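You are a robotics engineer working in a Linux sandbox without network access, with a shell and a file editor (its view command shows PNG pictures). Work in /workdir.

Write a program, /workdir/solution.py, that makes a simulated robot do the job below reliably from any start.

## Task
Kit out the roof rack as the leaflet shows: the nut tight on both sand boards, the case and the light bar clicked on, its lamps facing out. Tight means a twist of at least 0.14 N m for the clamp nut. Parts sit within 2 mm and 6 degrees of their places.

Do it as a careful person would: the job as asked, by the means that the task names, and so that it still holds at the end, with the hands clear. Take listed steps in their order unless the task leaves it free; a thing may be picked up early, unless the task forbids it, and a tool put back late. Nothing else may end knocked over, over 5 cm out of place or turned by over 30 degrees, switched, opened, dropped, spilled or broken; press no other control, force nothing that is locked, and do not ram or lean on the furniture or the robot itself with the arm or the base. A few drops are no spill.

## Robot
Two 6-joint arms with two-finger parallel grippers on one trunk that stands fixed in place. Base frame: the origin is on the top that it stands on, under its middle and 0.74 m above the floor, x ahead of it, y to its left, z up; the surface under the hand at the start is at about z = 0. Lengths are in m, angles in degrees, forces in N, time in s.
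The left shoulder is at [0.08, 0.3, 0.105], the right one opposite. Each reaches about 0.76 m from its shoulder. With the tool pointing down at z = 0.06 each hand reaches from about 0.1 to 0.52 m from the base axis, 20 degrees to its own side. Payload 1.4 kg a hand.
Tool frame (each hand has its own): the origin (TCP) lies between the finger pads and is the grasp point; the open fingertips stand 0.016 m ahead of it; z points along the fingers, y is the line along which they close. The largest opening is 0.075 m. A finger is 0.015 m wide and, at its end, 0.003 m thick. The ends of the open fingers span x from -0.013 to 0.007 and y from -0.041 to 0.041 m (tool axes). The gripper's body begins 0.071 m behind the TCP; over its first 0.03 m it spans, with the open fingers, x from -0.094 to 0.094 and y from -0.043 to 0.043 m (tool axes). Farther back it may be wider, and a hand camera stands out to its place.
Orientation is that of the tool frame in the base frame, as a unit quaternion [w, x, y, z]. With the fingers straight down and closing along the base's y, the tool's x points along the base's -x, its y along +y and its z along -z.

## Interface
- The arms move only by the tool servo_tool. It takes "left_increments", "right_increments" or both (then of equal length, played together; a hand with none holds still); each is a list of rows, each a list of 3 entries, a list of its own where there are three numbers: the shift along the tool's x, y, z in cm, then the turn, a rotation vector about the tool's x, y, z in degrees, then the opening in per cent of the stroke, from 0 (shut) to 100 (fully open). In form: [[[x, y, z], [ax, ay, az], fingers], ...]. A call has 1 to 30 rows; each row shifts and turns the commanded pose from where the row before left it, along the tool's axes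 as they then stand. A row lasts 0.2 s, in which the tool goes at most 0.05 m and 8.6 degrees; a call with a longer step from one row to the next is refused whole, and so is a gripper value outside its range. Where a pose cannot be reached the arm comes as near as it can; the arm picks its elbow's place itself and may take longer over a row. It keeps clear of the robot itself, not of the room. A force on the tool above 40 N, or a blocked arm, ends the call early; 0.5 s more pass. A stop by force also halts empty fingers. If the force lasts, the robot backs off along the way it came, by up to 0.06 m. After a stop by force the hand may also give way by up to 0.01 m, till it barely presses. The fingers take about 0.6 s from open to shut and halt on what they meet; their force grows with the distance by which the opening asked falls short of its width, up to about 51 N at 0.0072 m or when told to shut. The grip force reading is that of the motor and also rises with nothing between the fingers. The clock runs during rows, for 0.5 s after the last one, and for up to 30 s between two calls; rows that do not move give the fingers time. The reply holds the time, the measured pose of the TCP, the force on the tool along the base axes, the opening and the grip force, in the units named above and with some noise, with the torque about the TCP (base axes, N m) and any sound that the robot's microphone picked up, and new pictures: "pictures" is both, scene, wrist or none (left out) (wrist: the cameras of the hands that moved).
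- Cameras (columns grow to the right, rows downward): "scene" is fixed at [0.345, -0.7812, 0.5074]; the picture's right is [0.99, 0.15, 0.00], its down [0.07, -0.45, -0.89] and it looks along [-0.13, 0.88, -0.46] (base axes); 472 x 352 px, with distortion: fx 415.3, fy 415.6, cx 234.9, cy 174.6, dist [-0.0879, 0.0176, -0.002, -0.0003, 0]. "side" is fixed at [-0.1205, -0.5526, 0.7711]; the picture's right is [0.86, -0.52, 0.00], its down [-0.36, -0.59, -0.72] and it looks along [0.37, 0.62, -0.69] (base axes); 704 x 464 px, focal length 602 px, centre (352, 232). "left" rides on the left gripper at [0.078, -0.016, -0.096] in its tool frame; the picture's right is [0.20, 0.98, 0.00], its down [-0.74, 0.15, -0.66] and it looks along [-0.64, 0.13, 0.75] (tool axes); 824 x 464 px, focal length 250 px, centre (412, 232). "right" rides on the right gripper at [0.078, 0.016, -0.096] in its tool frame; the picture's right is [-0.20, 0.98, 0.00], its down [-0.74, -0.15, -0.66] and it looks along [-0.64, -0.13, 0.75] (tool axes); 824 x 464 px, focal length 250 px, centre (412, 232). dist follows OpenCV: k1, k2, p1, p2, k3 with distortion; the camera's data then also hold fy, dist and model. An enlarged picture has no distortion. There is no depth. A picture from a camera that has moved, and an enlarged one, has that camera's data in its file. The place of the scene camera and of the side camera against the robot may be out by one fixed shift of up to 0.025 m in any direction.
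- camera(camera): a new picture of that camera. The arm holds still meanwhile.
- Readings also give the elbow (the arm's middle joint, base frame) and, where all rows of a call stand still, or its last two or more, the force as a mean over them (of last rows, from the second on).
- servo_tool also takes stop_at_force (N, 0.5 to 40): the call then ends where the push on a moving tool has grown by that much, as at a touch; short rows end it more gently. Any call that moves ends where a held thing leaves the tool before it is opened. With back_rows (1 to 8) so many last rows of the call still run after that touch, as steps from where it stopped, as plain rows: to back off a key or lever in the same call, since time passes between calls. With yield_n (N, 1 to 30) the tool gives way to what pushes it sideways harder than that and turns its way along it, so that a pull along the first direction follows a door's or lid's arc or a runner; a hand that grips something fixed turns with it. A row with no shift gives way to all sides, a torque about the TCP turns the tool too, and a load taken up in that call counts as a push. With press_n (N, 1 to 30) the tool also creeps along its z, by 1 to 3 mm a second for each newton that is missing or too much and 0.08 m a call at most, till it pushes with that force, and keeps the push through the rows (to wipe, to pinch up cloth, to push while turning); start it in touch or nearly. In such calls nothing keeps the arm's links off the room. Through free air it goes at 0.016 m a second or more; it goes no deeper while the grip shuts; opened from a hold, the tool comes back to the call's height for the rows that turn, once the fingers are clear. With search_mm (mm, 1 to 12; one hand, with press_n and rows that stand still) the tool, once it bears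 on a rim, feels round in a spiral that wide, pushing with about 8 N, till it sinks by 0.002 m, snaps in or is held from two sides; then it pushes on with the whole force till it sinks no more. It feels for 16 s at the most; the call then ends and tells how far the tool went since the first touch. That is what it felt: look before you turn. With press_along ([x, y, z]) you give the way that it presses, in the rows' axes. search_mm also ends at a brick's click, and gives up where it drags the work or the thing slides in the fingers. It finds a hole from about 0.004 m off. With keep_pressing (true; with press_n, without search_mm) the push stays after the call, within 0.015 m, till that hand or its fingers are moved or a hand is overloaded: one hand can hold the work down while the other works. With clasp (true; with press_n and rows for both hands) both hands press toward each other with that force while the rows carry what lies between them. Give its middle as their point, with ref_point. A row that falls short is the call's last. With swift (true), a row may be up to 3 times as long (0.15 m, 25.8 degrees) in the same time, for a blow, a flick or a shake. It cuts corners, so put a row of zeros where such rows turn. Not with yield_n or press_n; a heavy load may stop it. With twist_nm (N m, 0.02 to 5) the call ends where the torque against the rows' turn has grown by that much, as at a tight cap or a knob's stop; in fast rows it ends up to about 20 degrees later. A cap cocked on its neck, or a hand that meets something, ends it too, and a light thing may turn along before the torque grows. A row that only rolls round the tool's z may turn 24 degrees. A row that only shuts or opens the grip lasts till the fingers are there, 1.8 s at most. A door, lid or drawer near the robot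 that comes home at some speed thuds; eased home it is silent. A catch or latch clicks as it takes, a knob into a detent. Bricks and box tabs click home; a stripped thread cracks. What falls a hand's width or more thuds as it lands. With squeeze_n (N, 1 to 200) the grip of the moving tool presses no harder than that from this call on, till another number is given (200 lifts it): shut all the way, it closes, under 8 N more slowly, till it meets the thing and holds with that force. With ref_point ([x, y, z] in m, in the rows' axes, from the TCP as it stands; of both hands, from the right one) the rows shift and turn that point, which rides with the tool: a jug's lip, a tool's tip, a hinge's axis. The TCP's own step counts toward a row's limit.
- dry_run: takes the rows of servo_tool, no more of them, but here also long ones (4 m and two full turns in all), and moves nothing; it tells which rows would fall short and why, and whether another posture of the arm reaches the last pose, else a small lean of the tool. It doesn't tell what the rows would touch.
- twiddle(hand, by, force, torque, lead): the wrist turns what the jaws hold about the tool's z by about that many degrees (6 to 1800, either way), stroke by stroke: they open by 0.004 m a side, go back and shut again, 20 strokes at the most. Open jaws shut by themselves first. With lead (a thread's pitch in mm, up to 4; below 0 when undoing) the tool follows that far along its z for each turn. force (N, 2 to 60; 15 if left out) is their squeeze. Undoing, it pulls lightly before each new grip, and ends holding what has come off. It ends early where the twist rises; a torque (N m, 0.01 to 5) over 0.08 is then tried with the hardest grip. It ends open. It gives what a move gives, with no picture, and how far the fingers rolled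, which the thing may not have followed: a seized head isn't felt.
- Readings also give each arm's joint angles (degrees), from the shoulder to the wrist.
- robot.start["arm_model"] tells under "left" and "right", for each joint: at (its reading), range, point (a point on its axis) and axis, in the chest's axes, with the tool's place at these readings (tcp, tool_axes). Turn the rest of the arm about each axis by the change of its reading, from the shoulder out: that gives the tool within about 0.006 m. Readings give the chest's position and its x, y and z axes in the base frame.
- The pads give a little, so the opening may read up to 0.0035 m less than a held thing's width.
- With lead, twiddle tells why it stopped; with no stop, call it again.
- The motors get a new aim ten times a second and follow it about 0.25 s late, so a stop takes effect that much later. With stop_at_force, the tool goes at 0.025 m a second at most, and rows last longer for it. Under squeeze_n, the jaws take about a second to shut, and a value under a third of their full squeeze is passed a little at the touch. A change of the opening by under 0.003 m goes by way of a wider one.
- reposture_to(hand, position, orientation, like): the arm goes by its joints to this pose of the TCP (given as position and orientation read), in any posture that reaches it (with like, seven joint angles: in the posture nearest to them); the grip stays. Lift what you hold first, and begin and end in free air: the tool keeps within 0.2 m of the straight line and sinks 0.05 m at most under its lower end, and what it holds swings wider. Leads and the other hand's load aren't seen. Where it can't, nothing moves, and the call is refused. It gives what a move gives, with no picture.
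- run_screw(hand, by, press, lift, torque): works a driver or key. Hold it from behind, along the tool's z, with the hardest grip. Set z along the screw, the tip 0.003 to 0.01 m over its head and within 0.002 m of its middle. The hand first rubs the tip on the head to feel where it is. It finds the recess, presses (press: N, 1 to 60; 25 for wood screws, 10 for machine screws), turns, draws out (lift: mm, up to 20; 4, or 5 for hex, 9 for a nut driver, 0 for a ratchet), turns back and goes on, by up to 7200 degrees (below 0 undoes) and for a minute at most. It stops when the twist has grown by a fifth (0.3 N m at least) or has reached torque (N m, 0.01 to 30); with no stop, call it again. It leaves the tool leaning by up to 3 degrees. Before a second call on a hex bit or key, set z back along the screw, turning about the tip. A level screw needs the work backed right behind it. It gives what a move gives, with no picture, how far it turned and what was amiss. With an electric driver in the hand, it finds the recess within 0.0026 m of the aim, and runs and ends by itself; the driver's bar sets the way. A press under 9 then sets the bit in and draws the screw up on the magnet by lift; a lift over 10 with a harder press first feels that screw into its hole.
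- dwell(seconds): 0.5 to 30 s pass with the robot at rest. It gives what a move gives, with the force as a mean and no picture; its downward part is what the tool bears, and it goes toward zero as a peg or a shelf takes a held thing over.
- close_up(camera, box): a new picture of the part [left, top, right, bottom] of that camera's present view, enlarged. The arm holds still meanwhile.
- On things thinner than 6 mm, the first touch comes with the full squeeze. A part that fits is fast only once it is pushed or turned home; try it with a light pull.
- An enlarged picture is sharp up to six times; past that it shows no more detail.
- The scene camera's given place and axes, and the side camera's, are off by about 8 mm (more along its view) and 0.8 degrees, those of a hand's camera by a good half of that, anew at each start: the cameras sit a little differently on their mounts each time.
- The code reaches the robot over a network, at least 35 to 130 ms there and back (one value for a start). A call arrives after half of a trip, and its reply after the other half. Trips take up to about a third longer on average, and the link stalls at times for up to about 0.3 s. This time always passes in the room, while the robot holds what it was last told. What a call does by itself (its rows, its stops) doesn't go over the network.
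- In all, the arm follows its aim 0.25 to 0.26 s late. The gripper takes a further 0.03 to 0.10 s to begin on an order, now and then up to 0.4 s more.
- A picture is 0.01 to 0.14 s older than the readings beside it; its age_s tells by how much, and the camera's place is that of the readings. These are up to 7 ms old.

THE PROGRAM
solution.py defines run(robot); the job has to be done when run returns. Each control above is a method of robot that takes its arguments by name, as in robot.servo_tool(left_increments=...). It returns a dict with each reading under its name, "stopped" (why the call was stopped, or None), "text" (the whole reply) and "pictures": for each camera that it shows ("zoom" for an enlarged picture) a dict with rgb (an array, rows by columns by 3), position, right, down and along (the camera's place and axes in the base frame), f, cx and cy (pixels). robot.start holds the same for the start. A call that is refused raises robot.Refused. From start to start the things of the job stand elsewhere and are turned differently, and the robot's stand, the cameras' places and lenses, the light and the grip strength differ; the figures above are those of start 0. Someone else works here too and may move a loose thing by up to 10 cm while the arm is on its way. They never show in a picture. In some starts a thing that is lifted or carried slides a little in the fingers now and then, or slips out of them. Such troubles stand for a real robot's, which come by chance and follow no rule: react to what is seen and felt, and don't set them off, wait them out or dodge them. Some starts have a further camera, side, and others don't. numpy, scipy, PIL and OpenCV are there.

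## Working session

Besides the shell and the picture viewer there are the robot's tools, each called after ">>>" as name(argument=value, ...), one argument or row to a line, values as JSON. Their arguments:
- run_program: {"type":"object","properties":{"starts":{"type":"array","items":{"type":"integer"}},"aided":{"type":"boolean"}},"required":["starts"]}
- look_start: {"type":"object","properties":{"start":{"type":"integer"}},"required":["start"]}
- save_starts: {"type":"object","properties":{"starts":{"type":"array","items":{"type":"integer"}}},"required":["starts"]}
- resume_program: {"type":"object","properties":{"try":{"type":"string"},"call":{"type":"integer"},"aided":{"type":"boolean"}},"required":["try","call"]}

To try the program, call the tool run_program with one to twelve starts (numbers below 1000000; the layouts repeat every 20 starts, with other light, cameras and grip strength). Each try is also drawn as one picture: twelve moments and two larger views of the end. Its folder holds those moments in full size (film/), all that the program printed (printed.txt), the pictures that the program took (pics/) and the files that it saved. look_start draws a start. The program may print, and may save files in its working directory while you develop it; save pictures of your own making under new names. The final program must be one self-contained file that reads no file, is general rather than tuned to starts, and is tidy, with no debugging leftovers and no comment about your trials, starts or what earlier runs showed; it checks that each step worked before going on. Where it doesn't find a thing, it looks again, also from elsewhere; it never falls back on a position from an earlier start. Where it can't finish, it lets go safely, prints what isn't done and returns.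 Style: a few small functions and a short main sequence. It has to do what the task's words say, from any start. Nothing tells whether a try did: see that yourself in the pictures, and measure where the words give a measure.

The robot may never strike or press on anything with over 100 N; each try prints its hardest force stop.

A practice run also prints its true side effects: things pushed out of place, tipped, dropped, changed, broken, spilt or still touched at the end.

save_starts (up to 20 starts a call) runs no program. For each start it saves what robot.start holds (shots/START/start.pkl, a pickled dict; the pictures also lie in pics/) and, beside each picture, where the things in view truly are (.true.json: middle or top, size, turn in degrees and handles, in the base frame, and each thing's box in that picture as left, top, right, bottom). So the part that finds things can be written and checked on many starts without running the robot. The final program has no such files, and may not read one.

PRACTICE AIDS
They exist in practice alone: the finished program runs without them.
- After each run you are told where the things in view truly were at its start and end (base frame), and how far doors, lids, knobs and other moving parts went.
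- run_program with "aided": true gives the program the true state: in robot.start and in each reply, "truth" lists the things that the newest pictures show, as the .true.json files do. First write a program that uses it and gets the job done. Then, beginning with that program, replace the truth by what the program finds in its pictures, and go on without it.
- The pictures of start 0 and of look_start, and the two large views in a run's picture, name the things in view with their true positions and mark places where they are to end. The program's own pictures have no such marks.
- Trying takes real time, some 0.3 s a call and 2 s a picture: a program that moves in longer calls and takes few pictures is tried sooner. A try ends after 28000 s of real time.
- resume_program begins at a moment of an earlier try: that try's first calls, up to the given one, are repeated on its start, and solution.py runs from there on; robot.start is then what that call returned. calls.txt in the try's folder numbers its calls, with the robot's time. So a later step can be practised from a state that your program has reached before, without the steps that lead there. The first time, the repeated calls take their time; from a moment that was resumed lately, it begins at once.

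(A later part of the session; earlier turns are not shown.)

```bash
cd /workdir; cat src/a_geom.py src/b_vision.py
```

```text
from collections import namedtuple
from functools import cache, cached_property
from itertools import islice, product, takewhile

import cv2
import numpy as np
from scipy.optimize import least_squares
from scipy.spatial.transform import Rotation

# Lengths are in mm and angles in degrees. A pose is a 4 x 4 matrix.

# ---------------------------------------------------------------- geometry


def pose(shift=(0, 0, 0), turn=(0, 0, 0)):
    T = np.eye(4)
    T[:3, :3], T[:3, 3] = cv2.Rodrigues(np.radians(turn))[0], shift
    return T


def rigid(axes, metres):
    T = np.eye(4)
    T[:3, :3], T[:3, 3] = Rotation.from_matrix(axes).as_matrix(), np.multiply(metres, 1000)
    return T


def upright(x, y, z=0, yaw=0):
    return pose((x, y, z), (0, 0, yaw))


def twist(T):
    """The shift and the turn of a pose, as six numbers."""
    return np.r_[T[:3, 3], np.degrees(Rotation.from_matrix(T[:3, :3]).as_rotvec())]


def inv(T):
    return np.linalg.inv(T)


def apply(T, points):
    return np.asarray(points, float) @ T[:3, :3].T + T[:3, 3]


def unit(v):
    return v / (np.linalg.norm(v, axis=-1, keepdims=True) + 1e-12)


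def dot(a, b):
    return (a * b).sum(-1)


def yaw_of(T):
    return np.degrees(np.arctan2(T[1, 0], T[0, 0]))


def tilt_of(T):
    return np.degrees(np.arccos(np.clip(T[2, 2], -1, 1)))


def apart(A, B):
    return np.linalg.norm(A[:2, 3] - B[:2, 3])


def wrap(angle, period=360):
    return (angle + period / 2) % period - period / 2


def rect(w, l, z, x=0, y=0):
    return np.array([(x + i * w / 2, y + j * l / 2, z) for i, j in ((-1, -1), (1, -1), (1, 1), (-1, 1))])


def panel(w, low, high, x, y):
    return np.array([(x - w / 2, y, low), (x + w / 2, y, low), (x + w / 2, y, high), (x - w / 2, y, high)])


def circle(d, z, x=0, y=0, n=24):
    a = np.arange(n) * 2 * np.pi / n
    r = d / (1 + np.cos(np.pi / n))
    return np.c_[x + r * np.cos(a), y + r * np.sin(a), np.full(n, z)]


# ------------------------------------------------------------ shape models

# A tone tells how the logarithm of red, green and blue rises into a surface.
LIGHT, DARK = (.4, .4, .4), (-.4, -.4, -.4)
RED, GREEN, BLUE, YELLOW = (1, -.5, -.5), (-1, 2, -1), (-1, 0, 1), (1, 1, -2)
ANY = (0, 0, 0)


class Shape:
    """Convex solids, which hide things, and points along the edges that a camera can find."""

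    def __init__(self, spacing=2.0):
        self.spacing = spacing
        self.solids, self.rings, self.rows = [], [], np.zeros((0, 17))

    def edge(self, a, b, face, other, tone, radius=0, owner=-1):
        n = max(1, int(np.linalg.norm(b - a) / self.spacing + .37))
        points = a + np.outer((np.arange(n) + .5) / n, b - a)
        rest = np.r_[unit(b - a), face, other, tone, radius, owner]
        self.rows = np.vstack([self.rows, np.c_[points, np.tile(rest, (n, 1))]])

    def solid(self, rings, tone=None, radius=0):
        """A solid through a stack of rings, grown by a radius; with a tone, its outline is sought."""
        rings = np.array(rings, float)
        middle, after = rings.mean((0, 1)), np.roll(rings, -1, 1)
        sides = unit(np.cross(after[1:] - rings[:-1], rings[1:] - after[:-1]))
        sides *= np.sign(dot(sides, rings[1:] - middle))[..., None]
        caps = [unit(np.cross(r, np.roll(r, -1, 0)).sum(0)) for r in (rings[0], rings[-1])]
        caps = [c * np.sign(c @ (r[0] - middle)) for c, r in zip(caps, (rings[0], rings[-1]))]
        bands = [np.broadcast_to(caps[0], sides[0].shape), *sides, np.broadcast_to(caps[1], sides[0].shape)]
        for i, j in np.ndindex(rings.shape[:2]) if tone else ():
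            style = tone, radius, len(self.solids)
            self.edge(rings[i, j], after[i, j], bands[i][j], bands[i + 1][j], *style)
            if i:
                self.edge(rings[i - 1, j], rings[i, j], bands[i][j - 1], bands[i][j], *style)
        normals, corners = np.vstack([*sides, caps]), rings.reshape(-1, 3)
        self.solids.append((normals, (normals @ corners.T).max(1) + radius, tone))
        self.rings.append(rings + radius * np.sign(rings - middle))
        return self

    def box(self, w, l, low, high, tone=None, radius=0, x=0, y=0):
        w, l = w - 2 * radius, l - 2 * radius
        return self.solid([rect(w, l, low + radius, x, y), rect(w, l, high - radius, x, y)], tone, radius)

    def post(self, d, low, high, tone=None, x=0, y=0, n=24):
        return self.solid([circle(d, low, x, y, n), circle(d, high, x, y, n)], tone)

    def patch(self, ring, tone, face=(0, 0, 1)):
        """The border of a flat patch on a face."""
        for a, b in zip(ring, np.roll(ring, -1, 0)):
            out = unit(np.cross(b - a, face))
            self.edge(a, b, face, out * np.sign(out @ (a - ring.mean(0))), tone)
        return self

    def hoop(self, d, z, way, tone):
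        """The upper (way 1) or lower (way -1) border of a band round a post."""
        ring = circle(d, z)
        for a, b in zip(ring, np.roll(ring, -1, 0)):
            self.edge(a, b, unit((a + b) * (1, 1, 0)), (0, 0, way), tone)
        return self

    @cached_property
    def skin(self):
        """Points all over the sides of the solids."""
        points = []
        for rings in self.rings:
            step = max(6, np.ptp(rings) / 14)
            for low, high in zip(rings, rings[1:]):
                for ring in np.linspace(low, high, 2 + int(np.abs(high - low).max() / step)):
                    points += [np.linspace(a, b, 1 + int(np.abs(b - a).max() / step), endpoint=False)
                               for a, b in zip(ring, np.roll(ring, -1, 0))]
        return np.vstack(points)

    @cached_property
    def bounds(self):
        corners = np.vstack([rings.reshape(-1, 3) for rings in self.rings])
        return np.array([corners.min(0), corners.max(0)])

    def distance(self, points, most=40):
        """How near the points come to the solids; below zero inside."""
        points = points[((points > self.bounds[0] - most) & (points < self.bounds[1] + most)).all(1)]
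        return min((points @ normals.T - offsets).max(1).min(initial=most) for normals, offsets, _ in self.solids)


def entry(solid, eye, points, margin=0):
    """Where the rays from the eye enter a solid, as a share of the way to the points."""
    normals, offsets, _ = solid
    rate = (points - eye) @ normals.T
    share = (offsets + margin - normals @ eye) / np.where(rate == 0, 1e-9, rate)
    enter, leave = np.where(rate < 0, share, 0).max(1), np.where(rate < 0, np.inf, share).min(1)
    return np.where(enter < leave, enter, np.inf)


# ------------------------------------------------------------------ vision

CELL = 2
TABLE_GRID = np.stack(np.broadcast_arrays(*np.ogrid[-130:680:CELL, -660:660:CELL], 15.), -1)
Fit = namedtuple("Fit", "pose share support")


class View:
    """A picture, the pose of its camera, and the shapes (with poses) that may hide things in it.

    In a lenient view an edge of the wrong tone counts too, though for less."""

    def __init__(self, picture, camera, screens=(), lenient=False):
        self.rgb = cv2.GaussianBlur(picture["rgb"].astype(np.float32), (0, 0), .6)
        self.log = np.log(self.rgb + 10)
        self.f, self.centre = picture["f"], np.array([picture["cx"], picture["cy"]]) - .5
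        self.size = np.array(self.rgb.shape[1::-1])
        self.camera, self.screens, self.lenient, self.slopes = camera, list(screens), lenient, {}

    def pixels(self, points):
        c = apply(inv(self.camera), points)
        return c[..., :2] / np.maximum(c[..., 2:], 1) * self.f + self.centre

    def shows(self, pixels, border=3):
        return ((pixels > border) & (pixels < self.size - 1 - border)).all(-1)

    def hidden(self, points, margin=1.5):
        hidden = np.zeros(len(points), bool)
        for shape, T in self.screens:
            eye, local = apply(inv(T), self.camera[:3, 3]), apply(inv(T), points)
            for solid in shape.solids:
                hidden |= entry(solid, eye, local, margin) < 1
        return hidden

    def tone_at(self, points, tone):
        return np.median(cv2.remap(self.log, np.float32([self.pixels(points)]), None, cv2.INTER_LINEAR) @ tone)

    def slope(self, tone, blur):
        """How a tone changes across the blurred picture."""
        if (tone, blur) not in self.slopes:
            level = cv2.GaussianBlur(self.log @ np.float32(tone if any(tone) else LIGHT), (0, 0), blur)
            self.slopes[tone, blur] = np.dstack(np.gradient(level)[::-1]) * 2.5 * blur
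        return self.slopes[tone, blur]

    def from_above(self):
        """The picture laid out on the table's grid, and the cells that it shows well."""
        pixels, coarse = self.pixels(TABLE_GRID), TABLE_GRID[1::3, 1::3]
        shown = self.shows(pixels[1::3, 1::3], 6) & (unit(coarse - self.camera[:3, 3])[..., 2] < -.5)
        shown[shown] = ~self.hidden(coarse[shown], 4)
        plan = cv2.remap(self.log, np.float32(pixels), None, cv2.INTER_LINEAR, borderMode=cv2.BORDER_REPLICATE)
        return plan, shown.repeat(3, 0).repeat(3, 1)


def blobs(plan, shown, tone, width, count):
    """The table's spots, narrower than the width, that stand out most in a tone: each as a pose along its length."""
    level, window = cv2.GaussianBlur(plan @ np.float32(tone), (0, 0), 1), np.ones((width // CELL | 1,) * 2)
    rise = np.where(shown, level - cv2.dilate(cv2.erode(np.where(shown, level, 99), window), window), 0)
    for _ in range(count):
        peak = rise.argmax()
        if rise.flat[peak] < .15:
            return
        labels = cv2.connectedComponents(np.uint8(rise > .6 * rise.flat[peak]))[1]
        blob = labels == labels.flat[peak]
        rise[cv2.dilate(np.uint8(blob), np.ones((9, 9))) > 0] = 0
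        (x, y), sides, yaw = cv2.minAreaRect(np.float32(TABLE_GRID[blob][:, :2]))
        yield upright(x, y, 0, yaw + 90 * (sides[1] > sides[0])), max(sides) + CELL


def rounds(plan, shown, radii, count):
    """The table's spots round which edges run at each of the radii."""
    slope = (np.dstack(np.gradient(plan.mean(2))) @ (1, 1j)) ** 2
    slope /= np.abs(slope) + .0015
    ray, level = np.indices((15, 15)).transpose(1, 2, 0) @ (CELL, CELL * 1j) - CELL * (7 + 7j), shown
    for radius in radii:
        band = np.exp(-.5 * (np.abs(ray) - radius) ** 2)
        ring = band / band.sum() * np.exp(2j * np.angle(ray))
        level = np.minimum(level, cv2.filter2D(slope.real, -1, ring.real) + cv2.filter2D(slope.imag, -1, ring.imag))
    for _ in range(count):
        x, y, _ = TABLE_GRID.reshape(-1, 3)[level.argmax()]
        level[np.hypot(TABLE_GRID[..., 0] - x, TABLE_GRID[..., 1] - y) < 15] = 0
        yield upright(x, y)


class Outline:
    """The points of a shape's edges that a view shows with the shape at pose T."""

    def __init__(self, view, shape, T):
        eye, rows = apply(inv(T), view.camera[:3, 3]), shape.rows
        front, other = (dot(rows[:, :3] - eye, rows[:, k:k + 3]) < 0 for k in (6, 9))
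        index = np.flatnonzero(np.where(rows[:, 16] < 0, front, front != other))
        point, along, face, other, tone, radius, owner = np.split(rows[index], [3, 6, 9, 12, 15, 16], 1)
        across = np.cross(along, unit(point - eye))
        out = unit(across) * np.sign(dot(across, other + face * (owner >= 0)))[:, None]
        point = point + radius * out
        probe = point + .5 * np.where(owner < 0, face, out)
        keep = view.shows(view.pixels(apply(T, point))) & ~view.hidden(apply(T, probe))
        for i, solid in enumerate(shape.solids):
            share = entry(solid, eye, probe)
            alike = (owner[:, 0] >= 0) & (solid[2] is None or (tone == solid[2]).all(1))
            keep &= (owner[:, 0] == i) | (share > 1) & ~(alike & np.isfinite(share))
        self.view, self.index, self.tone = view, index[keep], tone[keep]
        self.point, self.out = apply(T, point[keep]), out[keep] @ T[:3, :3].T
        flat = self.out @ view.camera[:3, :2]
        self.pixel, self.normal = view.pixels(self.point), unit(flat)
        self.gain = view.f / apply(inv(view.camera), self.point)[:, 2] / np.linalg.norm(flat, axis=1)
        self.weight = np.linalg.norm(across[keep], axis=1) ** 2

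    def slopes(self, frame):
        """How far each point moves along its normal, in pixels, with shifts and turns in a frame."""
        point, out = apply(inv(frame), self.point), self.out @ frame[:3, :3]
        return self.gain[:, None] * np.c_[out, np.radians(np.cross(point, out))]

    def crossings(self, reach):
        """Along each point's normal: the offsets of the picture's edges, and how well each suits."""
        steps, side = np.arange(-reach - 2, reach + 3), self.normal[:, ::-1] * (1, -1)
        grid = self.pixel[:, None] + steps[:, None] * self.normal[:, None]
        rgb = np.mean([cv2.remap(self.view.rgb, np.float32(grid + k * side[:, None]), None, cv2.INTER_LINEAR,
                                 borderMode=cv2.BORDER_REPLICATE) for k in (-1.5, 0, 1.5)], 0)
        sharp = np.linalg.norm(rgb[:, 2:] - rgb[:, :-2], axis=2)
        before, here, after = sharp[:, :-2], sharp[:, 1:-1], sharp[:, 2:]
        rise = np.log(rgb[:, :-4] + 10) - np.log(rgb[:, 4:] + 10)
        step, contrast = dot(rise, self.tone[:, None]), np.abs(rise).mean(2) * 2
        step = np.where(self.tone.any(1)[:, None], np.maximum(step, np.minimum(contrast, .13 * self.view.lenient)), contrast)
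        suit = np.maximum(step - .04, 0) / (np.abs(step) + .2) * ((here >= before) & (here > after))
        return steps[2:-2] + np.clip((after - before) / (4 * here - 2 * before - 2 * after + 1e-6), -.5, .5), suit


def search(view, shape, T, spread, frame, tries=400):
    """Of many poses spread round T in a frame, the one whose outline best follows the blurred picture."""
    line = Outline(view, shape, T)
    if len(line.point) < 8:
        return T, 0
    pick = np.arange(0, len(line.point), 1 + len(line.point) // 120)
    points, tones, normals, weights = apply(inv(frame), line.point[pick]), line.tone[pick], line.normal[pick], line.weight[pick]
    span = min(np.median(np.linalg.norm(line.slopes(frame) * spread, axis=1)) / 2.5, np.ptp(line.pixel) / 8)
    random, best = np.random.default_rng(0), np.zeros((1, 6))
    for shrink in (1, .4, .15):
        moves = np.vstack([best, best[random.integers(len(best), size=tries)]
                           + random.normal(size=(tries, 6)) * spread * shrink])
        turns = Rotation.from_rotvec(np.radians(moves[:, 3:])).as_matrix()
        pixels = view.pixels(apply(frame, points @ turns.transpose(0, 2, 1) + moves[:, None, :3]))
        u, v = np.moveaxis(np.clip(pixels.round(), 0, view.size - 1).astype(int), 2, 0)
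        blur, score = 2 ** round(np.log2(np.clip(span * shrink ** .6, 1, 8))), 0
        for tone in {tuple(t) for t in tones}:
            own = (tones == tone).all(1)
            slope = view.slope(tone, blur)[v[:, own], u[:, own]]
            step = -dot(slope, normals[own])
            step = (step if any(tone) else np.abs(step)) * view.shows(pixels[:, own], 0)
            score = score + step / (np.linalg.norm(slope, axis=2) + .2) @ weights[own]
        score = score / weights.sum() - .004 * ((moves / spread) ** 2).sum(1)
        best = moves[np.argsort(-score)[:8]]
    return frame @ pose(best[0, :3], best[0, 3:]) @ inv(frame) @ T, score.max()


def refine(view, shape, T, prior, spread, frame, reaches=(8, 4, 2)):
    """Fits a pose to a view's edges, held to the prior by its spread in a frame.

    The fit tells the share of the outline that lies on fitting edges, and how many points do."""
    firmness = np.diag(1 / np.square(spread))
    for reach in reaches:
        line = Outline(view, shape, T)
        if len(line.point) < 8:
            return Fit(T, 0, 0)
        J, (offsets, suit) = line.slopes(frame), line.crossings(reach + 1)
        move, strayed, each = np.zeros(6), twist(inv(frame) @ T @ inv(prior) @ frame), np.arange(len(J))
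        for width in reach * np.array([.8, .6, .45, .35, .3]):
            misses = offsets - (J @ move)[:, None]
            best = (suit * np.exp(-.5 * (misses / (width + .5)) ** 2)).argmax(1)
            miss, found = misses[each, best], suit[each, best]
            w = line.weight * found / (1 + (miss / width) ** 2) ** 2 / (1 + width ** 2)
            move += np.linalg.solve(J.T * w @ J + firmness, J.T @ (w * miss) - firmness @ (strayed + move))
        T = frame @ pose(move[:3], move[3:]) @ inv(frame) @ T
    support = line.weight @ ((np.abs(miss) < np.maximum(1.2, line.gain / 4)) & (found > .15))
    return Fit(T, support / line.weight.sum(), support)


def match(view, shape, guesses, spread, frame=None, tries=1000, restarts=0):
    """The best fit of a shape near any of the guesses; the spread counts in a frame, or about the guess.

    While no fit is good, it starts again from scattered poses."""
    starts, random, spread = [], np.random.default_rng(0), np.array(spread)
    for guess in guesses:
        about = upright(*guess[:3, 3]) if frame is None else frame
        starts.append((*search(view, shape, guess, spread, about, tries), guess, about))
    starts.sort(key=lambda start: -start[1])
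    best = max((refine(view, shape, T, guess, spread, about) for T, _, guess, about in starts[:3]), key=evidence)
    for k in range(restarts):
        _, _, guess, about = starts[k % len(starts)]
        if k < len(starts):
            fit = refine(view, shape, guess, guess, spread, about, (4, 3, 2))
        elif best.share < max(.93 - k / 60, .76):
            T = about @ pose(*(random.normal(size=6) * spread * min(k / 20, 1.3)).reshape(2, 3)) @ inv(about) @ guess
            T = search(view, shape, T, spread / 4, about, 100)[0] if k % 2 else T
            fit = refine(view, shape, T, guess, spread, about, (12, 6, 3, 2))
        best = max(best, fit, key=evidence)
    return best


def evidence(fit):
    """The points on fitting edges less those that are not."""
    return fit.support * (2 - 1 / max(fit.share, .01))
```

```bash
cd /workdir; cat src/c_models.py src/d_arm.py
```

```text
# ------------------------------------------------------- the robot's shapes


@cache
def fingers(width):
    shape = Shape()
    for side in (1, -1):
        rings = [[(x, side * (width / 2 + y), z) for x, y in ((6, inner), (6, outer), (back, thin), (back, inner))]
                 for z, back, inner, outer, thin in ((15.7, -6, 0, 2.8, 2), (-10.2, -28.7, .75, 7.4, 3),
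                                                     (-71, -84.3, 4.8, 32.9, 6))]
        shape.solid(rings[:2], DARK).solid(rings[1:], DARK)
    shape.rows = shape.rows[shape.rows[:, 2] > -40]
    return shape.box(100, 100, -130, -71, x=-25)


WRIST = Shape().box(110, 125, -71, -55, x=-39).box(45, 50, -140, -85, x=82).post(165, -240, -135, x=-44, n=12)
TRUNK = (Shape().post(100, 0, 40, n=12).post(76, 0, 100, n=12).post(90, 0, 150, None, 60, 300, 12)
         .post(90, 0, 150, None, 60, -300, 12).solid([circle(50, 90, n=8), circle(56, 500, -150, n=8)]))

# -------------------------------------------------------- the job's shapes
# The rack's frame: on the table under the stud, with y towards the light bar and x across the deck.

DECK = 30
WELLS = (24.2, 42.2, -8, -114), (24.2, 42.2, 36, -114), (39.2, 51.2, 78, -56)
PEGS = (77.8, 3.2), (77.8, 47.3), (0, 91.8), (84.2, 91.8)


def rack_shape(slats):
    shape = Shape(2.5)
    for w, l, x, y in WELLS:
        shape.patch(rect(w, l, 39.6, x, y), LIGHT).patch(rect(w - 6.2, l - 6.2, 38, x, y), DARK)
        shape.box(w, l, DECK, 37.5, x=x, y=y)
    shape.patch(circle(21.4, 41.5, 90, -118), LIGHT).patch(circle(14.7, 39.9, 90, -118), DARK)
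    shape.post(21.5, DECK, 38, None, 90, -118, 8)
    for y, top, spot in ((-38, 48, 2.6), (0, 57, 4.1), (38, 48, 2.6)):
        shape.patch(rect(23.8, 11.9, 34, 0, y), LIGHT).box(25, 13, DECK, 33.9, y=y)
        shape.patch(circle(spot, top, 0, y, 8), LIGHT).post(7, 34, top - 1, y=y, n=8)
    for x, y in PEGS:
        shape.patch(circle(3.2, 33.8, x, y, 8), LIGHT)
    for x, y in product((-34.1, 118), (-156.2, 116.2)):
        shape.patch(circle(6.8, 10.3, x, y, 12), BLUE)
    shape.spacing = 8
    for x in 42 + 11.39 * np.arange(-6, 7) if slats else ():
        for side in (1, -1):
            ends = np.array([(x + 1.22 * side, y, 29.4) for y in (-135, 95)])
            shape.edge(*ends, (0, 0, 1), (side, 0, 0), DARK)
    shape.spacing = 4
    shape.box(163.6, 254, 25.7, 28.5, DARK, x=42, y=-19.3).box(175.3, 288.2, .4, 8.3, YELLOW, x=41.9, y=-20)
    shape.box(150, 240, 8, 26, x=42, y=-20).box(162, 5, 38, 43, x=42, y=-143.5)
    return shape.box(5, 215, 38, 43, x=-36.5, y=-38).box(5, 215, 38, 43, x=120.5, y=-38)


def board_shape():
    shape = Shape().box(111.9, 31.7, 0, 6, RED, .5)
    for x in (-38, 0, 38):
        shape.patch(circle(6.9, 6, x, 0, 12), DARK)
    return shape


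def nut_shape():
    shape = Shape(1.5).solid([circle(19.55, .6), circle(19.55, 11.2)], ANY)
    return shape.patch(circle(18.8, 12), ANY).patch(circle(8.7, 12, n=16), ANY)


def bar_shape():
    """Its glossy ends mirror the table, so its length is taken from its top and its stripe."""
    shape = Shape(3).box(127.6, 15.5, 0, 20.2, DARK)
    shape.patch(rect(128, 15, 20.2), DARK).patch(rect(122.2, 5.25, 20.9, 0, 5.7), YELLOW)
    y, z, along, owner = shape.rows[:, [1, 2, 3, 16]].T
    lengthwise = (np.abs(along) > .9) & ((owner == 0) & ((y < 0) | (z < 1)) | (z > 20.5))
    ends = shape.rows[(np.abs(along) < .1) & (owner < 0)]
    shape.rows = np.vstack([shape.rows[lengthwise], ends, ends[ends[:, 2] > 20.5].repeat(4, 0)])
    return shape.box(122, 2, 6, 17, y=8)


def case_shape():
    shape = Shape().box(70.1, 44.1, 0, 22, YELLOW, .8).box(71.9, 45.8, 22, 30.5, YELLOW, 2.7)
    for x, y in ((-20, -23), (20, -23), (-20, 23), (20, 23)):
        shape.patch(panel(6, 15.4, 27.6, x, y), DARK, (0, np.sign(y), 0))
    return shape


def cool_box_shape():
    shape = Shape(1.5).box(43.7, 31.3, .2, 27, BLUE, 1.8).box(45, 33, 25.4, 32.3, LIGHT, 2)
    for x in (-11, 11):
        shape.patch(panel(5.9, 20.1, 28.4, x, -16.7), DARK, (0, -1, 0))
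    return shape


def can_shape(tone):
    side = (-15.75, 1.4), (15.75, 1.4), (15.75, 33.3), (7.15, 38.7), (-15.75, 38.7)
    shape = Shape(1.5).solid([[(x, y, z) for x, z in side] for y in (-6.9, 6.9)], tone, 1.4)
    cap = [apply(pose((14.9, 0, 40.9), (0, 33, 0)), circle(6.8, z, n=16)) for z in (-4.7, 0)]
    return shape.box(22, 15, 39, 47.5, x=-5).solid(cap, DARK)


def extinguisher_shape():
    shape = Shape(1.5).solid([circle(d, z) for d, z in ((13, 0), (14, .7), (14, 30.1), (12.2, 34), (6, 36.5))], RED)
    shape.rows = shape.rows[np.abs(shape.rows[:, 2] - 20) > 7.5]
    shape.hoop(14, 14.2, 1, RED).hoop(14, 25.9, -1, RED).post(5.6, 35, 41.5, n=8)
    return shape.box(9.7, 2.2, 43.2, 44.6, DARK, x=2)


def leaflet_shape():
    face = np.array([(0, -210, 1), (0, 210, 1), (134, 210, 265), (134, -210, 265)])
    shape = Shape(8).solid([rect(190, 416, 0, 97), rect(2, 416, 260, 135)])
    return shape.patch(face, LIGHT, unit(np.array([-265, 0, 134])))


RACK_ROUGH, RACK, LEAFLET = rack_shape(False), rack_shape(True), leaflet_shape()


class Part:
    """A part of the kit. In its own frame it stands on z = 0 with its length along x.

    place: its pose on the rack; turns: the yaws at which it looks the same; entry: how far above its place it
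    meets its mount; grips: for each way to hold it, the yaw of the hand, the width and the height of the fingertips;
    squeeze: the force to hold it with; thread: how far above its place it rests before it is screwed down."""

    def __init__(self, name, shape, tones, place, turns, entry, grips, squeeze=30, clicks=False, thread=0):
        self.name, self.shape, self.tones, self.place, self.turns = name, shape, tones, upright(*place), turns
        self.entry, self.grips, self.squeeze, self.clicks, self.thread = entry, grips, squeeze, clicks, thread
        self.size, self.leans = np.ptp(shape.bounds, axis=0), (0,) if thread else range(-45, 46, 15)
        self.doubts = (0,) if len(turns) > 1 else (0, 180) if self.size[0] > 25 else range(0, 360, 45)
        self.over = shape.bounds[1, 2] - grips[0][2] + 7
        self.rests, self.mistaken, self.pose, self.done = [np.eye(4)], [], None, False

    @property
    def places(self):
        return [self.place @ upright(0, 0, 0, turn) for turn in self.turns]


def kit():
    """The parts in the leaflet's order."""
    any_way, can_grips = range(0, 360, 30), [(0, 16.6, 20), (90, 34.3, 20)]
    boards = [Part(f"{nth} sand board", board_shape(), [RED], (0, 0, z, 90), (0, 180), 57 - z, [(0, 31.7, 1.5)])
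              for nth, z in (("first", 34), ("second", 40))]
    for board in boards:
        board.rests.insert(0, upright(0, 0, 14))
    return boards + [
        Part("clamp nut", nut_shape(), [], (0, 0, 46, 0), any_way, 11,
             [(yaw, 19.5, 3) for yaw in any_way[:6]], thread=5.5),
        Part("light bar", bar_shape(), [YELLOW, DARK], (42.1, 91.9, DECK, 0), (0,), 5, [(0, 16, 9)], clicks=True),
        Part("cargo case", case_shape(), [YELLOW], (77.8, 25.2, DECK, 90), (0, 180), 5, [(0, 45.8, 13)], 14, True),
        Part("cool box", cool_box_shape(), [BLUE, LIGHT], (78, -56, DECK, -90), (0,), 10,
             [(0, 33, 16), (90, 45, 16)], 14),
        Part("green jerry can", can_shape(GREEN), [GREEN], (36, -114, DECK, 90), (0,), 10, can_grips, 20),
        Part("red jerry can", can_shape(RED), [RED], (-8, -114, DECK, 90), (0,), 10, can_grips, 20),
        Part("extinguisher", extinguisher_shape(), [RED], (90, -118, DECK, -90), (0,), 12,
             [(yaw, 14, 18) for yaw in any_way[:6]], 20)]


# -------------------------------------------------------------------- arms

DOWN = pose(turn=(0, 180, 0))
STROKE = 75
MOVING = [0, 1, 3, 4, 5, 6]
BACK_OFF = np.array([1.2, -1.3, -1.5, 2, .8, 1])
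HAND_BALLS = np.array([(83, 19, -143, 20), (-32, 0, -103, 71), (-36, 0, -186, 71), (0, 41, -35, 18), (0, -41, -35, 18),
                       (-89, 52, -61, 14), (-89, -52, -61, 14)])
Held = namedtuple("Held", "part pose width origin")


class Trouble(Exception):
    """A step did not work."""


def raised(T, height):
    return pose((0, 0, height)) @ T


def backed(T, distance):
    return T @ pose((0, 0, -distance))


def camera_pose(picture):
    return rigid(np.transpose([picture[axis] for axis in ("right", "down", "along")]), picture["position"])


class Arm:
    """One arm with its gripper and camera. Its poses are true ones: the readings with the joints' offsets."""

    def __init__(self, robot, side):
        self.robot, self.side, self.opening, self.held, self.caution = robot, side, STROKE, None, 5
        model, chest = robot.start["arm_model"][side], robot.start["chest position"]
        self.zero, self.limits, points, axes = (np.array(model[k])[MOVING] for k in ("at", "range", "point", "axis"))
        self.points, self.axes, self.offsets = (points + chest) * 1000, unit(axes), np.zeros(6)
        self.at_zero = rigid(np.transpose(model["tool_axes"]), np.add(model["tcp"], chest))
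        self.base, self.inward = self.points[0, :2], -np.sign(self.points[0, 1])
        self.take(robot.start)
        self.picture = robot.start["pictures"][side]
        self.given_mount = inv(self.tool) @ camera_pose(self.picture)
        view, here = View(self.picture, self.given_mount), np.eye(4)
        self.mount = inv(match(view, fingers(STROKE), [here], (5, 4, 5, .4, .4, .4), here).pose) @ self.given_mount

    def take(self, reply):
        """Keeps a reply's readings."""
        read = {key[len(self.side) + 1:]: value for key, value in reply.items() if key.startswith(self.side)}
        tool = rigid(Rotation.from_quat(np.roll(read["orientation"], -1)).as_matrix(), read["position"])
        self.joints = self.converge(tool, np.array(read["joint angles"])[MOVING])[0]
        self.reply, self.width = reply, read["width"] * 1000
        return reply

    @property
    def tool(self):
        return self.pose_at(self.joints)

    def pose_at(self, joints):
        return self.forward(joints + self.offsets)[0]

    def forward(self, joints):
        """The tool's pose at these joint angles, how it moves with each of them, and where the joints are."""
        T, points, axes = np.eye(4), np.zeros((6, 3)), np.zeros((6, 3))
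        for i, (point, axis) in enumerate(zip(self.points, self.axes)):
            points[i], axes[i] = apply(T, point), T[:3, :3] @ axis
            turn = pose(turn=axis * (joints[i] - self.zero[i]))
            turn[:3, 3] = point - turn[:3, :3] @ point
            T = T @ turn
        T = T @ self.at_zero
        return T, np.c_[np.radians(np.cross(axes, T[:3, 3] - points)), axes].T, points

    def converge(self, T, joints):
        for _ in range(15):
            now, slopes, _ = self.forward(joints)
            error = np.r_[T[:3, 3] - now[:3, 3], twist(T @ inv(now))[3:]]
            if np.abs(error).max() < .01:
                return joints, True
            step = np.linalg.solve(slopes.T @ slopes + 1e-3 * np.eye(6), slopes.T @ error)
            joints = joints + step * min(1, 30 / np.abs(step).max())
        return joints, False

    def bearing(self, T):
        return np.degrees(np.arctan2(*(T[:2, 3] - self.base)[::-1]))

    def room(self, joints):
        """How far the hand keeps from the arm's base, its upper arm, the trunk and the trunk's pole."""
        tool, _, points = self.forward(joints)
        starts = np.array([(*self.base, 0), points[1], (0, 0, 0), (0, 0, 90)])
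        ways = np.array([(0, 0, 56), points[2] - points[1], (0, 0, 47), (-117, 0, 410)])
        balls = apply(tool, HAND_BALLS[:, :3] * (1, self.inward, 1))[:, None] - starts
        balls -= ways * np.clip(dot(balls, ways) / dot(ways, ways), 0, 1)[..., None]
        return (np.linalg.norm(balls, axis=2) - HAND_BALLS[:, 3:] - (68, 46, 60, 19)).min() - self.caution

    def slack(self, joints):
        """How far the joints are from their limits, or from bringing the hand too near the robot."""
        return min(*joints - self.limits[:, 0], *self.limits[:, 1] - joints, self.room(joints) / 2)

    def solve(self, T, margin=3):
        """The joint readings for a pose of the tool; None if it is out of reach."""
        swing, roll = self.bearing(T), wrap(yaw_of(T @ DOWN) - self.bearing(T))
        if np.linalg.norm(backed(T, 250)[:2, 3] - self.base) > 540:
            return None
        joints, reached = self.converge(T, np.r_[swing * self.axes[0, 2], self.zero[1:5], roll * self.axes[5, 2]])
        return joints - self.offsets if reached and self.slack(joints - self.offsets) > margin else None

    def polar(self, bearing, radius, z, roll=0, lean=0):
        """A pose of the tool about the arm's base; the bearing and the roll count inward."""
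        swing = upright(*self.base, 0, bearing * self.inward)
        return swing @ pose((radius, 0, z), (0, -lean, 0)) @ upright(0, 0, 0, roll * self.inward) @ DOWN

    def path(self, stations, stride, start):
        """Joint angles in small steps from a start through the stations."""
        path = []
        for before, after in zip((start, *stations), stations):
            move = twist(inv(self.pose_at(before)) @ self.pose_at(after))
            size = max(np.abs(after - before).max(), np.linalg.norm(move[3:]), np.linalg.norm(move[:3]) / 5)
            path += list(np.linspace(before, after, 2 + int(size / stride))[1:])
        return path

    def increments(self, rows):
        return {self.side + "_increments": [[list(row[:3] / 10), list(row[3:]), 100 * self.opening / STROKE]
                                            for row in rows]}

    def servo(self, rows, **options):
        """Plays rows of shifts and turns, and tells why the arm was stopped, if it was."""
        for i in range(0, len(rows), 30):
            stopped = self.take(self.robot.servo_tool(**self.increments(rows[i:i + 30]), **options))["stopped"]
            if self.held and self.width < self.held.width - 5:
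                part, T, self.held = self.held.part, self.tool @ self.held.pose, None
                part.pose = upright(*T[:2, 3], 0, yaw_of(T))
                raise Trouble(f"the {part.name} slipped out of the fingers")
            if stopped or "robot's body" in self.reply["text"]:
                return stopped or "it would meet the robot"
        return None

    def move(self, stations, stride=8, start=None):
        """Moves the command as from the start, by default the present joints, through the stations."""
        if any(joints is None for joints in stations):
            raise Trouble("a pose is out of reach")
        start, rows = self.joints if start is None else start, []
        path = [start, *self.path(stations, stride, start)]
        if stride > 5 and min(map(self.room, path)) < 20:
            self.try_out(path[:-1:1 + len(path) // 29] + path[-1:])
        for move in self.steps(path):
            pieces = 1 + int(max(np.linalg.norm(move[:3]) / 49, np.linalg.norm(move[3:]) / 8.5))
            rows += [move / pieces] * pieces
        if stopped := self.servo(rows):
            raise Trouble(f"the {self.side} arm was stopped: {stopped}")

    def steps(self, path):
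        poses = [self.forward(joints)[0] for joints in path]
        return [twist(inv(before) @ after) for before, after in zip(poses, poses[1:])]

    def try_out(self, path):
        if "robot's body" in self.robot.dry_run(**self.increments(self.steps(path)))["text"]:
            self.caution += 4
            raise Trouble(f"the {self.side} hand would meet the robot")

    def line(self, T):
        """Stations along the straight way to a pose, as far as the arm reaches."""
        move = twist(inv(self.tool) @ T)
        shares = np.linspace(0, 1, 2 + int(np.linalg.norm(move[:3]) / 15))[1:]
        stations = (self.solve(self.tool @ pose(move[:3] * share, move[3:] * share), .3) for share in shares)
        return list(takewhile(lambda joints: joints is not None, stations)) or [None]

    def withdraw(self, T):
        """Goes straight to a pose above, making up for what the joints' friction holds back."""
        for _ in range(2):
            if T[2, 3] - self.tool[2, 3] > 9:
                self.move(self.line(T), 3)

    def settle(self, T, tolerance):
        """Brings the tool over a pose, coming down the same way each time so that the joints' friction acts alike."""
        goal = self.solve(T, .3)
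        if goal is None:
            raise Trouble("a pose is out of reach")
        back = np.clip(goal + BACK_OFF, *(self.limits + (.3, -.3)).T)
        for trust in (1, 1, .6, .5, .4, .4):
            self.move([back, back, goal], 1.5, goal + trust * (self.joints - goal))
            if np.linalg.norm((self.tool - T)[:3, 3] * (1, 1, .3)) < tolerance:
                break

    def grip(self, opening):
        self.opening = min(opening, STROKE)
        self.servo([np.zeros(6)] * 3)

    def squeeze(self, force):
        self.opening = 0
        self.servo([np.zeros(6)] * 8, squeeze_n=force)

    def press(self, force, rows):
        """Presses straight down, and tells whether something clicked."""
        self.servo([np.zeros(6)] * rows, press_n=force, press_along=list(-self.tool[2, :3]))
        return any(sound in self.reply["text"] for sound in ("snap", "click"))

    def shoot(self, points=None):
        """A new picture; with points, enlarged to the part of the view that holds them."""
        if points is None:
            return self.shot(self.robot.camera(camera=self.side)["pictures"][self.side])
        whole = View(self.picture, self.tool @ self.mount)
        pixels = np.clip(whole.pixels(points), 0, whole.size)
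        half = whole.size / 2 * np.clip(((np.ptp(pixels, axis=0) + 20) / whole.size).max(), .2, 1)
        middle = np.clip((pixels.min(0) + pixels.max(0)) / 2, half, whole.size - half)
        box = [int(edge) for edge in (*middle - half, *middle + half)]
        return self.shot(self.robot.close_up(camera=self.side, box=box)["pictures"]["zoom"])

    def shot(self, picture):
        self.joints = self.converge(camera_pose(picture) @ inv(self.given_mount), self.joints)[0]
        return Shot(self, self.joints, round(self.width), picture)


class Shot:
    """A picture with the state of the arm that took it."""

    def __init__(self, arm, joints, width, picture):
        self.arm, self.joints, self.width, self.picture = arm, joints, width, picture

    @property
    def tool(self):
        return self.arm.pose_at(self.joints)

    def view(self, screens=(), lenient=False):
        return View(self.picture, self.tool @ self.arm.mount, [(fingers(self.width), self.tool), *screens], lenient)
```

```bash
cd /workdir; cat src/e_scene.py src/f_plan.py
```

```text
# --------------------------------------------------------------- the scene

ARM_ERROR = np.array([.7, .7, .7, 2.5, 2.5, 2.5])


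class Scene:
    """What is known of the table: the rack, the leaflets and the parts."""

    def __init__(self, arms):
        self.arms, self.parts = arms, kit()
        self.rack, self.leaflets, self.sightings, self.room = None, [], [], 0

    def things(self, but=None):
        """The shapes that stand on the table, with their poses."""
        things = [(part.shape, part.pose) for part in self.parts if part.pose is not None]
        things += [(LEAFLET, T) for T in self.leaflets] + [(TRUNK, np.eye(4))]
        things += [(RACK, self.rack)] if self.rack is not None else []
        return [thing for thing in things if thing[0] is not but]

    def nearest_arm(self, T):
        return min(self.arms, key=lambda arm: np.linalg.norm(T[:2, 3] - arm.base))

    def find_rack(self, shots):
        """Takes the darkest area of the deck's size for the rack, and fits it in each picture."""
        if self.rack is None:
            dark = 0
            for plan, shown in (shot.view(self.things()).from_above() for shot in shots):
                dark += shown * np.sign(np.percentile(plan.mean(2)[shown], 80) - .55 - plan.mean(2))
            deck = cv2.blur(np.clip(dark, -1, 1), (252 // CELL, 162 // CELL)) - (TABLE_GRID[..., 0] < 120)
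            guess = upright(*TABLE_GRID.reshape(-1, 3)[deck.argmax(), :2] - (42, -20))
        else:
            guess = self.rack
        for shot in shots:
            guesses = [guess @ upright(0, 0, 0, yaw) for yaw in (0, -8, 8)]
            view, frame = shot.view(self.things(RACK)), upright(*shot.tool[:3, 3])
            fit = match(view, RACK_ROUGH, guesses, (9, 9, 6, 2.5, 2.5, 4), frame, 1500)
            if fit.share > .7 and fit.support > 200:
                self.sightings.append((shot.arm, shot.joints, inv(shot.tool) @ fit.pose))
        if self.sightings:
            self.calibrate(guess)

    def calibrate(self, guess):
        """Fits the rack's place and the joints' offsets to all sightings of the rack."""
        def misfit(x):
            rack, offsets = upright(*x[:2], 0, x[2]), dict(zip(self.arms, x[3:].reshape(2, 6)))
            misses = [twist(inv(arm.forward(joints + offsets[arm])[0]) @ rack @ inv(seen)) / (1.5, 1.5, 1.5, .5, .5, .5)
                      for arm, joints, seen in self.sightings]
            return np.r_[np.ravel(misses), x[3:] / np.tile(ARM_ERROR, 2)]

        x = least_squares(misfit, np.r_[guess[:2, 3], yaw_of(guess), np.zeros(12)], loss="soft_l1", f_scale=2).x
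        self.rack = upright(*x[:2], 0, x[2])
        for arm, offsets in zip(self.arms, x[3:].reshape(2, 6)):
            arm.offsets = offsets

    def find_leaflets(self, shots):
        """Fits leaning sheets along the back of the table."""
        guesses = [self.rack @ upright(215, y) for y in range(-150, 800, 90)]
        fits = [match(view, LEAFLET, guesses, (20, 35, 3, 1, 1, 4), tries=500)
                for view in (shot.view([(RACK, self.rack)]) for shot in shots)]
        for fit in sorted(fits, key=evidence, reverse=True):
            if evidence(fit) > 20 and all(apart(fit.pose, other) > 380 for other in self.leaflets):
                self.leaflets.append(upright(*fit.pose[:2, 3], 0, yaw_of(fit.pose)))

    def spot(self, shots, parts):
        """Gives each of the parts the best of its fits in the pictures, and notes where the table is bare."""
        fits = {part: [] for part in parts}
        for part in parts:
            part.pose = None
        for shot in shots:
            view = shot.view(self.things())
            plan, shown = view.from_above()
            edges = cv2.morphologyEx(cv2.medianBlur(plan, 5), cv2.MORPH_GRADIENT, np.ones((3, 3))).max(2) > .2
            self.room = np.maximum(self.room, CELL * cv2.distanceTransform(np.uint8(shown & ~edges), cv2.DIST_L2, 3))
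            for part in parts:
                fits[part] += candidates(part, view, plan, shown)
        for part in parts:
            for fit in sorted(fits[part], key=evidence, reverse=True):
                if self.vacant(fit.pose) and all(apart(fit.pose, T) > 20 for T in part.mistaken):
                    part.pose = fit.pose
                    break

    def bare_spots(self, part):
        """Poses at which a part has room to stand, the nearest first."""
        cells = TABLE_GRID[::18, ::18][self.room[::18, ::18] > 25]
        spots = [upright(x, y, 0, yaw) for x, y, _ in cells for yaw in range(0, 360, 60)
                 if 150 < x < 480 and abs(y) < 560 and all(np.hypot(*arm.base - (x, y)) > 190 for arm in self.arms)]
        for spot in sorted(spots, key=lambda spot: apart(spot, part.pose)):
            skin = apply(spot, part.shape.skin)
            room = self.room[tuple(((skin - TABLE_GRID[0, 0])[:, :2] // CELL).astype(int).T)].min()
            if room > 12 and all(shape.distance(apply(inv(T), skin)) > 15 for shape, T in self.things(part.shape)):
                yield spot

    def vacant(self, at):
        return all(part.shape.distance(apply(inv(part.pose), [at[:3, 3]])) > 14
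                   for part in self.parts if part.pose is not None and not part.done)


def candidates(part, view, plan, shown):
    """A part's fair fits at the picture's blobs of its tones; without tones, at grey rings."""
    length, width, height = part.size
    yaws = range(0, 360 // len(part.turns), 180 if length > 100 else 45) if length > 25 else [0]
    spots = [at for tone in part.tones for at, extent in blobs(plan, shown, tone, int(width + height + 12), 3)
             if .4 * length < extent < 1.3 * length + 2 * height]
    for at in spots if part.tones else rounds(plan, shown, (9.5, 4.3), 4):
        guesses = [at @ upright(0, 0, 0, yaw) @ rest for rest in part.rests for yaw in yaws]
        fit = match(view, part.shape, guesses, (7, 7, 2, 1, 1, 14), tries=300)
        if fit.share > .78 and (part.tones or view.tone_at(apply(fit.pose, circle(14, 12)), YELLOW) < .9):
            yield fit


# ---------------------------------------------------------------- planning

CARRY, TIP = 135, 15.7
PARK = -50, 200, 200, 0, 15
WIDE, NARROW = 22, 8
Plan = namedtuple("Plan", "score arm grasp width goal")
GIVES = sorted(product(range(-24, 25, 6), range(0, 13, 2)), key=lambda give: abs(give[0] + 1) + 2 * give[1])


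def clearance(things, tool, opening, held=None):
    """How near the hand and its load come to the things."""
    points = [fingers(round(opening)).skin, WRIST.skin] + ([apply(held.pose, held.part.shape.skin)] if held else [])
    points = apply(tool, np.vstack(points))
    table = (points[:, 2] + 5 - np.linalg.norm(points - tool[:3, 3], axis=1) / 10).min()
    return min(table, *(shape.distance(apply(inv(T), points)) for shape, T in things))


def ascent(arm, T):
    """Stations from a pose up to the carrying height, leaning and drawing in or out where the arm must."""
    stations, given, radial = [], np.zeros(2), upright(*T[:3, 3], arm.bearing(T))
    for rise in np.arange(0, max(CARRY - T[2, 3], 0) + 15, 20):
        for shift, lean in given + GIVES:
            joints = arm.solve(radial @ pose((shift, 0, rise), (0, -lean, 0)) @ inv(radial) @ T, .3)
            if joints is not None:
                stations.append(joints)
                given = np.array([shift, lean])
                break
    return stations


def travel(scene, arm, T):
    """Takes the tool up, over everything and down to a pose, with the other arm out of the way."""
    for other in scene.arms:
        if other is not arm and apart(other.tool, other.polar(*PARK)) > 40:
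            cross(scene, other, other.polar(*PARK))
    cross(scene, arm, T)


def cross(scene, arm, T):
    up, down, things = ascent(arm, arm.tool) or [arm.joints], ascent(arm, T)[::-1], scene.things()
    if not down:
        raise Trouble("a pose is out of reach")
    ends = [(arm.bearing(E) * arm.inward, wrap(yaw_of(E @ DOWN) - arm.bearing(E)) * arm.inward) for E in (arm.tool, T)]
    detours = [[]] + [[arm.solve(arm.polar(bearing, radius, z, np.clip(roll, -105, 105), 12)) for bearing, roll in ends]
                      for radius, z in ((300, 170), (240, 190), (170, 190))]
    routes = [[up[-1], *detour, down[0]] for detour in detours if all(joints is not None for joints in detour)]
    margins = [min(22, *(min(clearance(things, arm.pose_at(joints), arm.width, arm.held), arm.room(joints) + 10)
                         for joints in arm.path(route[1:], 10, route[0]))) for route in routes]
    arm.move(up[1:] + routes[np.argmax(margins)][1:] + down[1:])


def outlook(scene, arm, target, distance, rolls):
    """A pose of the tool that points at a target from a distance, as upright as can be, with the earliest roll."""
    bearing, radius = arm.bearing(target) * arm.inward, np.linalg.norm(target[:2, 3] - arm.base)
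    for lean, roll in product((0, 15, -15, 30, -30, 45), rolls):
        T = backed(arm.polar(bearing, radius, target[2, 3], roll, lean), distance)
        if arm.solve(T, 4) is not None and clearance(scene.things(), T, STROKE) > 15:
            return T
    return None


def ways_to_hold(arms, part):
    for arm, (yaw, width, height), flip, lean in product(arms, part.grips, (0, 180), part.leans):
        pads = upright(0, 0, height + 5 + 4 * abs(np.sin(np.radians(lean))), yaw + flip) @ pose(turn=(0, lean, 0))
        yield Plan(-yaw / 90 * (len(part.grips) == 2), arm, backed(pads @ DOWN, TIP - 5), width, None)


def rated(scene, part, plans, at, setting):
    """The plans whose hand can take a part from a pose or set it there; the best keep far from things and limits."""
    things, kept = scene.things(part.shape), []
    for plan in plans:
        T = at @ plan.grasp
        ends = T, raised(T, 32) if setting else backed(T, part.over)
        stations = list(takewhile(lambda joints: joints is not None, map(plan.arm.solve, ends)))
        if len(stations) == 2:
            clear = min(clearance(things, end, plan.width + (NARROW if setting else WIDE)) for end in ends)
            strain = tilt_of(T @ DOWN) / 12 + (stations[0][5] / 100) ** 2
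            score = min(clear, 7) + min(18, *map(plan.arm.slack, stations)) / 3 - strain
            kept += [plan._replace(score=plan.score + score, goal=at if setting else plan.goal)] * int(clear > 1)
    return kept


def best_of(plans):
    return max(plans, key=lambda plan: plan.score, default=Plan(-np.inf, *[None] * 4))


def plan_move(scene, part, goals):
    """The best way to take a part to one of the goals, or else to a bare spot from which it can be taken there."""
    ways = list(ways_to_hold(scene.arms, part))
    picks = rated(scene, part, ways, part.pose, False)
    best = best_of(plan for goal in goals for plan in rated(scene, part, picks, goal, True))
    if best.score > 12 or not picks:
        return best
    placings = [plan for goal in goals for plan in rated(scene, part, ways, goal, True)]
    for tried, spot in enumerate(islice(scene.bare_spots(part), 150)):
        if best.score > 16 - tried / 10:
            break
        first, second = best_of(rated(scene, part, picks, spot, True)), best_of(rated(scene, part, placings, spot, False))
        best = best_of([best, first._replace(score=min(first.score, second.score) - 6)])
    return best
```

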